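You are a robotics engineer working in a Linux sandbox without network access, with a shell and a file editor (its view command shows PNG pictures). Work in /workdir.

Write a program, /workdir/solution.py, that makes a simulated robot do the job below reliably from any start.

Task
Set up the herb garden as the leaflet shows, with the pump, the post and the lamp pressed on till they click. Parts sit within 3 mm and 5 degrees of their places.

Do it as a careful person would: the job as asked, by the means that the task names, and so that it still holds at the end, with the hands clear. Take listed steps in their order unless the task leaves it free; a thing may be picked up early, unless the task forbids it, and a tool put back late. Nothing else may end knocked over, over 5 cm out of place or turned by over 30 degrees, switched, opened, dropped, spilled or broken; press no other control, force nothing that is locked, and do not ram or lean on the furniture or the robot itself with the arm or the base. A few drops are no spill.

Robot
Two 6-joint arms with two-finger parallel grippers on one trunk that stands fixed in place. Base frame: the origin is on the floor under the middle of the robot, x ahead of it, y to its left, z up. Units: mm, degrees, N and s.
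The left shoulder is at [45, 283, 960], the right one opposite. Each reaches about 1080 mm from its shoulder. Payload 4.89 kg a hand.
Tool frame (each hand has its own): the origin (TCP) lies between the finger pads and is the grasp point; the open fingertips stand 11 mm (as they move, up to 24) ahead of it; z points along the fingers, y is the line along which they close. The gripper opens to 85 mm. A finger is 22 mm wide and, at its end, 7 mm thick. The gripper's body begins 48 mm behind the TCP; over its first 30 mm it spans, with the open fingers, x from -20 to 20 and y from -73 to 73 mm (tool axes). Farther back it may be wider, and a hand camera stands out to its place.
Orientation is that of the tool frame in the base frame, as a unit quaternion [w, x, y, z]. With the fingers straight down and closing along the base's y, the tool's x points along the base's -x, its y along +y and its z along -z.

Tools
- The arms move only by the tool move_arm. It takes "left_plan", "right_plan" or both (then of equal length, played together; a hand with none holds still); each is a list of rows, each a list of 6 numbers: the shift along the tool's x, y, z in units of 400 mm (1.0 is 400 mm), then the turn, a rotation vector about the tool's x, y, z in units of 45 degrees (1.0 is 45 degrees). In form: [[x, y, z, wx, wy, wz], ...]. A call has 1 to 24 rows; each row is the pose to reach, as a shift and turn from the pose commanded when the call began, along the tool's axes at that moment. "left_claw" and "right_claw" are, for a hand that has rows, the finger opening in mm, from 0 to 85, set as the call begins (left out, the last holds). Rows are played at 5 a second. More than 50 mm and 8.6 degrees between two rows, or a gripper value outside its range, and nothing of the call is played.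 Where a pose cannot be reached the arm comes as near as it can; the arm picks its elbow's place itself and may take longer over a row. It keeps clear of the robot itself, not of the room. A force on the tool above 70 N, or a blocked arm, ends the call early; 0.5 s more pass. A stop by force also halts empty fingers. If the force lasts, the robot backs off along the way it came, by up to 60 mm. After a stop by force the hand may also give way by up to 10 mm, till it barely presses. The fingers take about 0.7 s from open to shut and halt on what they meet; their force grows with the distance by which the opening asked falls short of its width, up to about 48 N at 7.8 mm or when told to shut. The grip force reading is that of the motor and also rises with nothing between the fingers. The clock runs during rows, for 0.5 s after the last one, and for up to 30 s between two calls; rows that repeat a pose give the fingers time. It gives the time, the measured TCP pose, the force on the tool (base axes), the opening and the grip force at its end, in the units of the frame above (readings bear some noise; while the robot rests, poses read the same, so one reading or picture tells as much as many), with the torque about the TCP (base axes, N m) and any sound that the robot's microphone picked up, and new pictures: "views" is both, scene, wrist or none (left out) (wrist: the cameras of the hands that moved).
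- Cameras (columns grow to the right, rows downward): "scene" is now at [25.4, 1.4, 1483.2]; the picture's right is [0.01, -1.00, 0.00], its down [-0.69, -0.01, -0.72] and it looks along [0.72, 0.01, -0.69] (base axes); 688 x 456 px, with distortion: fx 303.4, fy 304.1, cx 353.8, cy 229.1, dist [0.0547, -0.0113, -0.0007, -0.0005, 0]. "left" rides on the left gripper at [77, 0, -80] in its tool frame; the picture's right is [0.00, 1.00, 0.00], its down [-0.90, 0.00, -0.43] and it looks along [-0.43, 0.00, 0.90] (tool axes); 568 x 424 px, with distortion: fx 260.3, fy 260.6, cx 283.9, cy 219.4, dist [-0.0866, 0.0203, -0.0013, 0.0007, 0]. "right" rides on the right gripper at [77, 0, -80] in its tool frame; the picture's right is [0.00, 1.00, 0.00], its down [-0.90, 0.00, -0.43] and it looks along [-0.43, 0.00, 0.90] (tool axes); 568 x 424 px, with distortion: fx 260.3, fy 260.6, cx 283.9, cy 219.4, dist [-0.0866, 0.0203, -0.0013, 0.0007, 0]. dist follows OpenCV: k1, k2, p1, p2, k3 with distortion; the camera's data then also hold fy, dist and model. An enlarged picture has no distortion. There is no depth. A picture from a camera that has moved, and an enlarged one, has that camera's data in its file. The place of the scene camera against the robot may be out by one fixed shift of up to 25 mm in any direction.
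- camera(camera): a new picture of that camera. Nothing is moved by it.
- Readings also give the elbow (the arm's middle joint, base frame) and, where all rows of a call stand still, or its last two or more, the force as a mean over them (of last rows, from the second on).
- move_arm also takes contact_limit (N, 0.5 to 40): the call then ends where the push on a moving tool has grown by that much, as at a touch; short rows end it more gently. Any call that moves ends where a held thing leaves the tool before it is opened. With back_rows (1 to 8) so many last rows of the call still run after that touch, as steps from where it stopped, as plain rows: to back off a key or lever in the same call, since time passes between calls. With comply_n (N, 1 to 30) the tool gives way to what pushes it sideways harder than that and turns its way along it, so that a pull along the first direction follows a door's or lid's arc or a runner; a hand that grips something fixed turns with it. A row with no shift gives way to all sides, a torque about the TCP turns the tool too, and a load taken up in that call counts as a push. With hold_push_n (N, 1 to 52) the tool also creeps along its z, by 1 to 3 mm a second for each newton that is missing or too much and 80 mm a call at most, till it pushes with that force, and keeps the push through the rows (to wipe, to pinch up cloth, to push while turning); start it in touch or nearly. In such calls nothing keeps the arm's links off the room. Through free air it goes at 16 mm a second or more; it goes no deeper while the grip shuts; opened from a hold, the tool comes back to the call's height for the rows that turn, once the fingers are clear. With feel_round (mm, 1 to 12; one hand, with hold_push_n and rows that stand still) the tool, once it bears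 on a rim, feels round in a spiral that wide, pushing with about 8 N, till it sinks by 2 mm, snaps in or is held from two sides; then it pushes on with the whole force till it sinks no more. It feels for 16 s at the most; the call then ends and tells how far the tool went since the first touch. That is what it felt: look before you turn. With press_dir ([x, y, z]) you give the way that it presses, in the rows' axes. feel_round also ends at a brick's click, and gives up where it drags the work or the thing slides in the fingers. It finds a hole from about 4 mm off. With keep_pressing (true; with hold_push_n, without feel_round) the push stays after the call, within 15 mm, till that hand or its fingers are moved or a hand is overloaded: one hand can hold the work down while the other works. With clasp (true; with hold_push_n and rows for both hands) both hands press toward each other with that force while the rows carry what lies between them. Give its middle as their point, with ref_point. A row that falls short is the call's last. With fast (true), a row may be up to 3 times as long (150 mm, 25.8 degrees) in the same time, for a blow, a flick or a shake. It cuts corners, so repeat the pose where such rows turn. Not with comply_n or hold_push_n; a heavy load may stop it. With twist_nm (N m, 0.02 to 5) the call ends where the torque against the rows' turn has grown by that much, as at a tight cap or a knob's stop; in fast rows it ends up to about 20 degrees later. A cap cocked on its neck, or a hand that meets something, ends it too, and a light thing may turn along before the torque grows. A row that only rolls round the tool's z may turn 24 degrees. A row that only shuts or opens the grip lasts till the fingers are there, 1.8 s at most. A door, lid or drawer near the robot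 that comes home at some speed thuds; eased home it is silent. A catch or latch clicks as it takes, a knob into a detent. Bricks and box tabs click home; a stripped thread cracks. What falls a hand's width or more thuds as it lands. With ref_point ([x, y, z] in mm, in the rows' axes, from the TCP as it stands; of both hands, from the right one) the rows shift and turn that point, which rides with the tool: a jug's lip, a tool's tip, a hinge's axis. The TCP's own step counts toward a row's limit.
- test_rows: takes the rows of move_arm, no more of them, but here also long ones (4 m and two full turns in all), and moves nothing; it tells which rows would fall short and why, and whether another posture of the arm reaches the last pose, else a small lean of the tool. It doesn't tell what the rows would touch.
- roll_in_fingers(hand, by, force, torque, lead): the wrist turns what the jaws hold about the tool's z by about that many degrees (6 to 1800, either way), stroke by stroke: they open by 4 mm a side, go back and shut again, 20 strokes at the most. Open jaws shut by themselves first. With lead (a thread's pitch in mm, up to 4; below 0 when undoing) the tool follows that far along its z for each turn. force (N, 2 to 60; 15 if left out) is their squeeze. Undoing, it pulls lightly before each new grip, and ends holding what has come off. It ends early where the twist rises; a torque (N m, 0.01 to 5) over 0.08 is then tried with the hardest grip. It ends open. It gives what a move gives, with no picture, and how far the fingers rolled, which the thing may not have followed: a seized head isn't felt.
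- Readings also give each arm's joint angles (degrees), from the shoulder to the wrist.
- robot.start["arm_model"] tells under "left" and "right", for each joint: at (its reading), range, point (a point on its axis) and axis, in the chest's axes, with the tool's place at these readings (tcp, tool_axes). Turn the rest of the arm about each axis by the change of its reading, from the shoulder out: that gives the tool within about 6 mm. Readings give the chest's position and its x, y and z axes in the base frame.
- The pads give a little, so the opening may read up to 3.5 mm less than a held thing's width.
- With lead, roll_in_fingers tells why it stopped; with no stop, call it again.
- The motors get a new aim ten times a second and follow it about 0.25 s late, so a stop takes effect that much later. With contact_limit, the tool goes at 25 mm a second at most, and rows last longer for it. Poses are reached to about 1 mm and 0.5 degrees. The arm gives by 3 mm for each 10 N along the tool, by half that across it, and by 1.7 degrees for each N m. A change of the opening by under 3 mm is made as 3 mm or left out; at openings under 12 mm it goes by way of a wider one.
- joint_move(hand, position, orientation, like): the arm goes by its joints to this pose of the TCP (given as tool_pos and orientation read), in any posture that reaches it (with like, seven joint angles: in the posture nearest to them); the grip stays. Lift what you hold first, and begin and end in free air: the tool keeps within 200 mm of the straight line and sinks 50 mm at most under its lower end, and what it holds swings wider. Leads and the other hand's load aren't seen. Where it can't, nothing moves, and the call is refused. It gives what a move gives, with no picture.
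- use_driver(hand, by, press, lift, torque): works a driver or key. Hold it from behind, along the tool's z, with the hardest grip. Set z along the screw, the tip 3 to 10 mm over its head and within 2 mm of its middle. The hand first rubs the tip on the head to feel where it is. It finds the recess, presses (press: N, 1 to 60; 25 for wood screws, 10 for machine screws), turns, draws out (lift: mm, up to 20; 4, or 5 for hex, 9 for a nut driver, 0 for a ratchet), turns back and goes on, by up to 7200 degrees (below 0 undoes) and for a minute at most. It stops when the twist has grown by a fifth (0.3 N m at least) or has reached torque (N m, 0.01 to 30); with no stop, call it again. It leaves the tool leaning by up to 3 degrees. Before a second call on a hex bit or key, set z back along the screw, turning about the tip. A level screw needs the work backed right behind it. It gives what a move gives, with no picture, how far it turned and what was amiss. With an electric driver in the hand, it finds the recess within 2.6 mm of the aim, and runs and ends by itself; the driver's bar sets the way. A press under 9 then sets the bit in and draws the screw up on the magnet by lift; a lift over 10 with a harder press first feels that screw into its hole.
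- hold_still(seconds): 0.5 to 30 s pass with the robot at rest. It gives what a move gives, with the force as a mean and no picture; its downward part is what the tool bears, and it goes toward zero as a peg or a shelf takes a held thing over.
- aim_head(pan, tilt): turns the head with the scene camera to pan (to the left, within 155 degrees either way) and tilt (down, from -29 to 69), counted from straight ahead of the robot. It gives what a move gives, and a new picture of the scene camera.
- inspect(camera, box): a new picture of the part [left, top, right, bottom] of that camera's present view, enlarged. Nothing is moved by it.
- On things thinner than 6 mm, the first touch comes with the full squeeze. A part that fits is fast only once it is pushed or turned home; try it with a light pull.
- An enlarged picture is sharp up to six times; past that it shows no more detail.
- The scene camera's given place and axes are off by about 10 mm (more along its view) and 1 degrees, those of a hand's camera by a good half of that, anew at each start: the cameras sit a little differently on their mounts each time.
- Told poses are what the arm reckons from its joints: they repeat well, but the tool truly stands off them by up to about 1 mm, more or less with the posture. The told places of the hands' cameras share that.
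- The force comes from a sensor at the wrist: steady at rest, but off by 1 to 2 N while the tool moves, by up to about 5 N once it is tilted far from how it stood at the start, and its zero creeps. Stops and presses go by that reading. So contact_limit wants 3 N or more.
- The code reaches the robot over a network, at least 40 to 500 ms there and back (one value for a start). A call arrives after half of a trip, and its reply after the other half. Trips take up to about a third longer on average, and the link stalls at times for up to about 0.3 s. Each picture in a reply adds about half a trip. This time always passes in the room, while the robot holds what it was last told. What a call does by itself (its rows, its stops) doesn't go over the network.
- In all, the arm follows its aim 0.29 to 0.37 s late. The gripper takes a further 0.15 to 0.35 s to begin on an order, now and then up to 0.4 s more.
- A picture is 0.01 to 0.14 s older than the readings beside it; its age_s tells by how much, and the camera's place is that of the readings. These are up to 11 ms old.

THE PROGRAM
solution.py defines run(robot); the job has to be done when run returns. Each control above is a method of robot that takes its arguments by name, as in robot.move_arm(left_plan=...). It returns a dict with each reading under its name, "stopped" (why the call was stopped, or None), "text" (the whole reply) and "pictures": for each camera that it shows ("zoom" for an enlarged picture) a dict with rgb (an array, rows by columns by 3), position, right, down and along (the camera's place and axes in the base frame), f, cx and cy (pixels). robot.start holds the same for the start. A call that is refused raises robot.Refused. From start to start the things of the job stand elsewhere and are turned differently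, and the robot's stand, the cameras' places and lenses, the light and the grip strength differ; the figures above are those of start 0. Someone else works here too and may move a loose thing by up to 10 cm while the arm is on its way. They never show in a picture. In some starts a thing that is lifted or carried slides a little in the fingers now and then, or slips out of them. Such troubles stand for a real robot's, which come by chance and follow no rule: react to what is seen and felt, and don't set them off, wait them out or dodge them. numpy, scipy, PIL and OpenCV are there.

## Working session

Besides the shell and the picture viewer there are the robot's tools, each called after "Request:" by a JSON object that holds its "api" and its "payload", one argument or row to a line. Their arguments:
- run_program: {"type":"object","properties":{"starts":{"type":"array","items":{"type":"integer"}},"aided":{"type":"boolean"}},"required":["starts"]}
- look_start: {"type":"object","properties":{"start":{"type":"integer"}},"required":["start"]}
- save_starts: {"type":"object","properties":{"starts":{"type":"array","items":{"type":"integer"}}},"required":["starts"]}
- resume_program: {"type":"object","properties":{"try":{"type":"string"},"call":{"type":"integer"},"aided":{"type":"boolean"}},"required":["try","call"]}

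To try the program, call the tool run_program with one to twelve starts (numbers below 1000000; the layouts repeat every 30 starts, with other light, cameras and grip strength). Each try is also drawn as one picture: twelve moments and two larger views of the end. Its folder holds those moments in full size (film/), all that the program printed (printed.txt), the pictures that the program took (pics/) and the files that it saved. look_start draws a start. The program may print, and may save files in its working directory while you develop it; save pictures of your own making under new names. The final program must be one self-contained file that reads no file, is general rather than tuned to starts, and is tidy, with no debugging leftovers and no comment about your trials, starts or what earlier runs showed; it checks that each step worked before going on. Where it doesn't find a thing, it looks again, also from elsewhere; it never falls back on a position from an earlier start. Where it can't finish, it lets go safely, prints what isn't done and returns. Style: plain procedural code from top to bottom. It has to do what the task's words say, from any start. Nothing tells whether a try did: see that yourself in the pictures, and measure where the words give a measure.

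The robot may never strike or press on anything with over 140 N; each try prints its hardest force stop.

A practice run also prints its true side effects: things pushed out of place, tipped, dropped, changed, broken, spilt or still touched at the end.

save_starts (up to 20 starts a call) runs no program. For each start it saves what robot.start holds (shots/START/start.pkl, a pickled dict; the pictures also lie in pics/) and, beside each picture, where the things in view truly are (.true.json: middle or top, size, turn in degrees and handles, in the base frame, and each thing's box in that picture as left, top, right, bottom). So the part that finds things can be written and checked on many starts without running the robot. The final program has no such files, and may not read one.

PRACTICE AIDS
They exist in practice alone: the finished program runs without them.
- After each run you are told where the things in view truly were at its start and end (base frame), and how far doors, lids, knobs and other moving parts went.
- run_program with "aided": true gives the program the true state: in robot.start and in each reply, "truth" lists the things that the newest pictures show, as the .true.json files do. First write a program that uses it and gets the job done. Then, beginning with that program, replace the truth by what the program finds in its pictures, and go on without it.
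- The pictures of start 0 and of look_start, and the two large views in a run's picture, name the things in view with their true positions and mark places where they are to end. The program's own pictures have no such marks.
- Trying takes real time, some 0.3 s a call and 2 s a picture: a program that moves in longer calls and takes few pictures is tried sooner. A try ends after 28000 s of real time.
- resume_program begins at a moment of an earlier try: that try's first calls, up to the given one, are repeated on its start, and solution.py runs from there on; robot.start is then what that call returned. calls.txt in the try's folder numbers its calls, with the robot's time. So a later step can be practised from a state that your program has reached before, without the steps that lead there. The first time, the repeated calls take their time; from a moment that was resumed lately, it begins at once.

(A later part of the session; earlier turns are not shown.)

```bash
cd /workdir; ls; wc -l src/*.py; ls runs | tail -20
```

```text
__pycache__
aft.sh
build.sh
dev
dev.sh
draw.sh
mk.sh
pics
resume.sh
runs
sheet.sh
shots
solution.py
src
st.sh
start0
tr.sh
v
   308 src/a_base.py
   126 src/b_camera.py
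   113 src/c_fit.py
   181 src/d_things.py
   263 src/e_find.py
   228 src/f_hold.py
   267 src/g_see.py
   280 src/h_do.py
   281 src/i_run.py
  2047 total
033_start130
033_start133
033_start134
033_start136
033_start139
033_start142
033_start147
034_start127
035_start150
035_start153
035_start154
035_start159
035_start162
035_start171
035_start173
035_start174
035_start175
035_start176
035_start178
035_start179
```

```bash
cd /workdir; cat st.sh tr.sh draw.sh dev.sh build.sh resume.sh; cat dev/q6.py; cat dev/lib.py
```

```text
#!/bin/bash
# st.sh runglob : stop heights of every lowering, per run
for r in /workdir/runs/$1; do echo -n "${r##*/}: "; awk '/ fit /{k=$4} /=lower/{t=$9; sub(/>/,"",t); sub(/t/,"",t); if(k!="green"&&k!="yellow"&&k!="plug"|| $4>(k=="plug"?12:4.5)) printf "%s%.1f/%.0f ", substr(k,1,2), $4, 180-t} /  set_down/{printf "SD "} / search /{printf "S "} /=pick False/{printf "P! "} /=sits False/{printf "sits! "} /=tamp False/{printf "tamp! "} /slipped/{printf "SLIP "}' $r/trace.txt; echo; done
#!/bin/bash
# tr.sh run from to
awk -v a=$2 -v b=$3 '$1>=a && $1<=b && $1 ~ /^[0-9]+$/' /workdir/runs/$1/trace.txt | cut -c1-${4:-150}
#!/bin/bash
# draw.sh cols scale run:call ...   (call is snapped to the last inspect call at or before it)
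c=$1; s=$2; shift 2; rm -f /workdir/v/a.png
python3 -c "
exec(open('/workdir/dev/lib.py').read()); ims=[]
for a in '$*'.split():
    r,cs=a.split(':'); r=sorted(glob.glob('/workdir/runs/'+r))[-1]; L=log(r); ims+=[drawn(r,L,max(i for i in range(min(int(c)+1,len(L))) if L[i][0]=='inspect')) for c in cs.split(',')]
save(ims,$c,$s)"
#!/bin/bash
cd /workdir; ./build.sh src/*.py dev/rec.py "$@"
#!/bin/bash
# ./build.sh files... -> solution.py
cd /workdir; cat "$@" > solution.py; python3 -m py_compile solution.py
#!/bin/bash
# resume.sh run call [extra files]
cd /workdir; r=$1; c=$2; shift 2
python3 - <<P
exec(open('/workdir/dev/lib.py').read())
import base64
L=log('/workdir/runs/$r'); first=0; d=L[min($c-first+1,len(L)-1)][2]
lens={h:{k:v for k,v in p.items() if k in('f','cx','cy')} for h,p in log(sorted(glob.glob('/workdir/runs/*_'+'$r'.split('_')[1]+'/p000_left.png'))[-1][:-14])[0][2]['pictures'].items()}
open('/workdir/dev/mem.py','w').write('''
import base64
def survey():
    (m, w, t, h), lens, state = pickle.loads(base64.b64decode(%r))
    MOUNT.update(m); WOOD.update(w); THINGS[:] = t; HELD.update(h)
    for k, v in state.items(): NOW.setdefault(k, v)
    NOW['robot'].start = dict(NOW['robot'].start, pictures={k: dict(p, rgb=np.zeros((424, 568, 3))) for k, p in lens.items()})
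    DONE.update(dict.fromkeys(STEPS[:len(known(fitted=True)) - 1], True))
def shift_tank(): pass
FIRST = $c
''' % base64.b64encode(pickle.dumps((d['mem'],lens,L[$c-first][2]['state']))))
P
./dev.sh dev/mem.py "$@"
exec(open('/workdir/dev/lib.py').read())
run=sys.argv[1]; L=log(run)
for i in range(int(sys.argv[2]),int(sys.argv[3])):
    nm,kw,d=L[i]
    if nm!='move_arm': continue
    restore(L,i); NOW.update(L[i-1][2]['state'])
    h='left' if 'left_plan' in kw else 'right'; T=tool(h)
    P=np.array([T@pose(np.array(r[:3])*400,Rotation.from_rotvec(np.array(r[3:])*45,degrees=True).as_matrix()) for r in kw[h+'_plan']])
    sol=[b for t in known('dome',fitted=True) for b in solids_of('dome',t['pose'])]
    B=np.vstack([gripper_balls(opening(h)),load_balls(h)]); c=clearance(h,P,B,sol)
    print(i,h,len(P),'t %.1f'%(d['state']['time']-L[i-1][2]['state']['time']),'min clear %.1f'%c.min(),d.get('heard'),np.array(d['state'][h+'_tool_pos']))
    if c.min()<40 and h in HELD:
        for p,k in zip(P,c): print('    ',(p@HELD[h]['pose'])[:3,3].round(),'%.0f'%k,'tilt %.0f'%angle_between((p@HELD[h]['pose'])[:3,2],UP))
import sys,glob,pickle,os,time; sys.path.insert(0,'/workdir/dev')
from PIL import Image
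from mont import mont
for f in sorted(glob.glob('/workdir/src/*.py')): exec(compile(open(f).read(),f,'exec'))
np.set_printoptions(precision=2,suppress=True,linewidth=170)
NOW['missed']=[]
def log(run):
    out=[]
    with open(run+'/log.pkl','rb') as f:
        while True:
            try: out.append(pickle.load(f))
            except EOFError: return [out[0]]*out[0][2].get('first',0)+out
def pic(run,L,i):
    n,kw,d=L[i]; p=dict(d['pictures']['zoom']); p['rgb']=np.array(Image.open(run+'/'+p['file']))
    NOW.update(d['state']); q=prepared(kw['camera'],p); q['told']=pose(p['position'],np.c_[p['right'],p['down'],p['along']])@inv(DRAWN_MOUNT); q['call']=i; q['state']=d['state']; return q
def pics(run):
    L=log(run); return [pic(run,L,i) for i,(n,kw,d) in enumerate(L) if n=='inspect' and kw['camera']!='scene']
def truths(run):
    seen={}
    for n,kw,d in log(run):
        for t in d.get('truth') or []: seen[(t['name'],tuple(t['centre']))]=t
    return list(seen.values())
def u8(p): return np.clip(p['rgb'],0,255).astype('u1')
def dots(im,p,P,col=(255,0,255),k=1):
    for u,v in (project(p,P)+.5)*k-.5:
        if abs(u)<1e4 and abs(v)<1e4: cv2.circle(im,(int(u*8),int(v*8)),5,col,-1,cv2.LINE_AA,3)
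    return im
RUNS={s:'/workdir/runs/%03d_start%d'%(14 if s==0 else 15 if s<=10 else 16 if s<=20 else 17,s) for s in range(30)}
TR=pickle.load(open('/workdir/dev/truth.pkl','rb'))
def tr(s,name): return [t for t in TR[s] if name in t['name']]
def vec(D): return np.r_[D[:3,3],Rotation.from_matrix(D[:3,:3]).as_rotvec(degrees=True)]
def mv(h): return vec(inv(DRAWN_MOUNT)@MOUNT[h])
def plane(p,T,w,h,res=2,g=20):
    u,v=np.meshgrid(np.arange(-w*res,w*res+1)/res,-np.arange(-h*res,h*res+1)/res)
    im=np.nan_to_num(sample(p['rgb'],project(p,apply(T,np.stack([u,v,0*u],-1))))).astype('u1'); o=im.copy()
    if not g: return im
    for a in range(-(w//g)*g,w+1,g):
        cv2.line(o,(int((a+w)*res),0),(int((a+w)*res),9999),(255,0,255) if a==0 else (0,255,255),1); cv2.putText(im,str(a),(int((a+w)*res)+1,10),0,.33,(255,0,0))
    for a in range(-(h//g)*g,h+1,g):
        cv2.line(o,(0,int((h-a)*res)),(9999,int((h-a)*res)),(255,0,255) if a==0 else (0,255,255),1); cv2.putText(im,str(a),(0,int((h-a)*res)-1),0,.33,(255,0,0))
    return (.7*im+.3*o).astype('u1')
def tri(obs):
    M=0;b=0
    for p,uv in obs:
        C=camera(p); d=unit(C[:3,:3]@np.r_[(np.array(uv)-p['centre'])/p['f'],1]); N=np.eye(3)-np.outer(d,d); M=M+N; b=b+N@C[:3,3]
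    return np.linalg.solve(M,b)
def onz(p,uv,z):
    C=camera(p); d=C[:3,:3]@np.r_[(np.array(uv)-p['centre'])/p['f'],1]; return C[:3,3]+d*(z-C[2,3])/d[2]
def calib(s,P): match_fingers(P[0]); match_fingers(P[9])
def u8(p): return np.clip(np.nan_to_num(p['rgb'],nan=128),0,255).astype('u1')
def survey_data(s):
    P=pics(RUNS[s]); calib(s,P)
    return [p if i in(0,9) else blanked(p,finger_bodies(p['tool'],85)) for i,p in enumerate(P)]

def overlay(p,kind,T,span=110,size=220,extra=()):
    c=project(p,middle_of(kind,T)); k=size/(span*p['f']/norm(camera(p)[:3,3]-T[:3,3]))
    M=np.array([[k,0,size/2-k*c[0]],[0,k,size/2-k*c[1]]]); im=cv2.warpAffine(u8(p),M,(size,size),flags=cv2.INTER_CUBIC)
    for kind,T,col in [(kind,T,(255,0,255))]+list(extra):
        rows=outline_of(kind)(apply(inv(T),camera(p)[:3,3]))
        for u,v in project(p,apply(T,rows[:,:3]))@M[:,:2].T+M[:,2]:
            if abs(u)<1e4 and abs(v)<1e4: cv2.circle(im,(int(u*8),int(v*8)),5,col,-1,cv2.LINE_AA,3)
    return im

def restore(L,i):
    d=L[i][2]; m,w,t,h=d['mem']; MOUNT.update(m); WOOD.update(w); THINGS[:]=t; HELD.clear(); HELD.update(h); NOW.update(d['state'])
def shot(run,L,i):
    restore(L,i); p=pic(run,L,i); h=p['hand']; return blanked(p,finger_bodies(tool(h),opening(h)))
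def setup(s):
    W,Pa=pickle.load(open('/workdir/dev/w%d.pkl'%s,'rb')); THINGS[:]=[{'kind':k,'pose':T,'fitted':k=='tank'} for k,T in W.items()]+Pa
    for h in SIDE: NOW[h+'_tool_pos']=[490,340*SIDE[h],1090]; NOW[h+'_orientation']=[0,0,1,0]; NOW[h+'_opening']=85
def sheet(run,calls,cols=3,scale=.75,out='/workdir/v/a.png'):
    fs=[f for c in calls for f in sorted(glob.glob('%s/p%03d_*.png'%(run,c)))]
    save([cv2.putText(np.array(Image.open(f).convert('RGB')),os.path.basename(f)[1:4],(5,25),0,.8,(255,0,0),2) for f in fs],cols,scale,out)
def save(ims,cols=3,scale=1,out='/workdir/v/a.png'):
    if os.path.exists(out): os.remove(out)
    h=max(i.shape[0] for i in ims); w=max(i.shape[1] for i in ims); M=np.zeros((-(-len(ims)//cols)*h,cols*w,3),'u1')
    for k,i in enumerate(ims): M[k//cols*h:k//cols*h+i.shape[0],k%cols*w:k%cols*w+i.shape[1]]=i
    Image.fromarray(cv2.resize(M,None,fx=scale,fy=scale,interpolation=cv2.INTER_AREA)).save(out)
def drawn(run,L,i,after=True):
    restore(L,i); p=pic(run,L,i); im=u8(p); im=(255*(im/255.)**.7).astype('u1'); h=p['hand']; restore(L,min(i+after,len(L)-1))
    items=[(t['kind'],t['pose'],(255,0,255)) for t in THINGS if t['kind'] not in('corner','leaflet','card','rack')]
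    if h in HELD: items.append((HELD[h]['kind'],p['tool']@HELD[h]['pose'],(0,255,0)))
    for kind,T,col in items:
        rows=outline_of(kind)(apply(inv(T),camera(p)[:3,3])); P=apply(T,rows[:,:3]); dots(im,p,P[apply(inv(camera(p)),P)[:,2]>10],col)
    return cv2.putText(im,str(i),(5,25),0,.8,(255,0,0),2)
```

```bash
cd /workdir; ./tr.sh 035_start171 120 145 170; echo; ./tr.sh 035_start153 105 165 150
```

```text
120  343   =shows True green n1 s0.71 [-0.2 -0.5 -0.   0.1 -0.1  0. ]
120  343  =sits True 
120  343  =tick_off None fit green True
120  343 fit green [85 24]
120  343  =choose [right green<659.2 -200.8 730.2 y0.0 t0.3>] 
120  343  pick right green<659.2 -200.8 730.2 y0.0 t0.3> <868.0 -11.9 781.7 y-87.0 t0.0>
123  351   =fit_loose True green<659.6 -201.1 730.3 y0.0 t0.2> s0.71 b0.81
125  358   =clasp True <664.1 -199.7 801.4 y-165.3 t167.8> F[-0.6  0.3  0.3] w33.2 g18
126  361  =pick True 
126  361  =well_held True 
126  361  insert right green [85 24]
128  366    =fit_load 0.93 green<-10.5 0.2 70.5 y-164.8 t167.7>
128  366    =fit_garden True <839.4 72.7 825.1 y-87.0 t0.0> s0.83
129  368   =line_up <868.1 -15.6 852.8 y92.8 t167.8> 
130  374   =lower 1.93 <868.1 -15.8 854.7 y92.9 t167.7> F[-0.3  0.3  0. ] w33.2 g18
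131  377  =release <867.8 -11.1 783.6 y-101.9 t0.0> <868.4 -15.6 909.7 y92.9 t167.7> F[-0.3  0.3 -0.6] w44.4 g0
132  377   =shows True green n1 s0.74 [ 0.1 -0.1 -0.1  0.  -0.   0. ]
132  377  =sits True 
132  377  =tick_off None fit green True
132  377 fit yellow [-42.50 -26]
132  377  =choose [right yellow<673.8 -135.0 729.9 y0.0 t0.1>] 
132  377  pick right yellow<673.8 -135.0 729.9 y0.0 t0.1> <811.2 113.8 781.7 y-87.0 t0.0>
134  383   =fit_loose False yellow<673.8 -135.0 729.9 y0.0 t0.1> s0.14 b0.07
134  383     ! move_arm stopped= [array([ 695.6, -171.6,  904.7])] heard=thud, thud
138  390   =fit_loose False yellow<673.8 -135.0 729.9 y0.0 t0.1> s0.07 b0.03
138  390  =pick False 
138  390  search right yellow [ 673.8 -135.   758.6]
144  401   =list_parts None [yellow<724.0 -338.8 735.0 y0.0 t0.1>]

107  257    =fit_load 0.98 green<9.9 -0.1 70.6 y104.7 t168.1>
107  257    =fit_garden True <721.7 91.9 824.7 y-175.5 t0.0> s0.84
108  259   =line_up <804.7 77.7 852.3 y139.5 t168.1> 
109  264   =lower 1.53 <804.8 77.6 853.8 y139.5 t168.0> F[-0.8 -1.2  1.4] w33.9 g27
110  267  =release <808.5 74.3 782.7 y34.5 t0.2> <804.1 77.5 908.9 y139.5 t168.0> F[ 0.  -1.2 -0.4] w44.1 g0
111  267   =shows True green n1 s0.80 [-0.2 -0.1 -0.   0.  -0.  -0. ]
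111  267  =sits True 
111  267  =tick_off None fit green True
111  267 fit green [0 24]
111  267  =choose [right green<674.6 -284.2 735.7 y-0.0 t0.2>] 
111  267  pick right green<674.6 -284.2 735.7 y-0.0 t0.2> <723.6 67.9 781.2 y-175.5 t0.0>
113  271   =fit_loose True green<674.6 -284.1 735.6 y-0.0 t0.2> s0.71 b0.85
115  278   =clasp True <675.3 -284.5 806.6 y135.1 t179.8> F[ 0.5 -0.1 -0.3] w33.6 g22
116  280  =pick True 
116  280  =well_held True 
116  280  insert right green [0 24]
116  280      ! move_arm stopped=row 8 (right hand): the held thing left the tool; [array([ 690.7, -171.5,  930.2])] heard=thud
117  282  PRINT Trying again, as the green has slipped out of the right hand
117  282     ! move_arm stopped= [array([ 691.2, -171.9,  985.1])] heard=thud
118  285  =release <689.4 -171.4 859.2 y2.7 t0.7> <691.2 -171.9 985.1 y137.8 t179.6> F[ 0.1 -0.4 -0.6] w44.4 g0
118  285  search right green [ 689.4 -171.4  859.2]
125  299   =list_parts None [green<621.9 -270.3 730.3 y-0.0 t0.1> green<638.7 -263.4 741.7 y135.2 t85.3>]
125  299  =choose [right green<621.9 -270.3 730.3 y-0.0 t0.1>] 
125  299  pick right green<621.9 -270.3 730.3 y-0.0 t0.1> <723.6 67.9 781.2 y-175.5 t0.0>
127  306   =fit_loose True green<622.0 -270.1 730.3 y0.0 t0.1> s0.75 b0.75
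129  312   =clasp True <621.4 -270.0 801.7 y134.6 t179.7> F[0.  0.  0.5] w32.9 g22
130  315  =pick True 
130  315  =well_held True 
130  315  insert right green [0 24]
133  320    =fit_load 0.98 green<-0.2 0.4 71.5 y134.6 t179.6>
133  320    =fit_garden True <722.1 91.6 825.1 y-175.6 t0.0> s0.90
134  322   =line_up <723.8 67.9 853.0 y139.0 t179.6> 
135  327   =lower 1.49 <724.2 67.7 854.5 y138.9 t179.5> F[ 0.5 -0.4  0.2] w32.9 g21
136  330  =release <724.1 67.7 783.0 y4.3 t0.3> <723.6 68.6 909.7 y138.9 t179.5> F[ 0.5 -0.3 -0.5] w44.1 g0
137  330   =shows True green n1 s0.81 [-0.1  0.3  0.1 -0.1 -0.  -0. ]
137  330  =sits True 
137  330  =tick_off None fit green True
137  330 fit green [85 24]
137  330  =choose [right green<638.7 -263.4 741.7 y135.2 t85.3>] 
137  330  pick right green<638.7 -263.4 741.7 y135.2 t85.3> <639.2 61.2 781.5 y-175.6 t0.0>
141  337   =fit_loose True green<639.5 -264.4 745.0 y135.7 t86.5> s0.42 b0.52
143  342   =fit_loose True green<641.3 -265.8 746.3 y139.8 t88.0> s0.41 b0.50
146  349  =pick False 
146  349  search right green [ 619.8 -241.8  744. ]
152  358   =list_parts None [green<645.9 -260.1 760.4 y-33.2 t104.6>]
152  358  =choose [right green<645.9 -260.1 760.4 y-33.2 t104.6>] 
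152  358  pick right green<645.9 -260.1 760.4 y-33.2 t104.6> <639.2 61.2 781.5 y-175.6 t0.0>
156  365   =fit_loose True green<645.4 -260.5 760.0 y-33.0 t104.2> s0.84 b0.91
158  368   =fit_loose True green<645.6 -260.4 759.6 y-32.9 t104.0> s0.80 b0.89
160  374   =clasp True <630.0 -247.3 771.2 y-40.9 t177.5> F[ 0.1 -0.6  0.3] w24.8 g31
161  376  =pick True 
161  376  hand_over right <639.2 61.2 781.5 y-175.6 t0.0>
162  376   =fit_load 0.91 green<20.1 -0.0 12.2 y-0.7 t77.7>
162  376   =meeting [<780.0 -141.5 906.6 y89.8 t47.3> <0.0 0.0 70.8 y45.0 t180.0> 34.00] 
```

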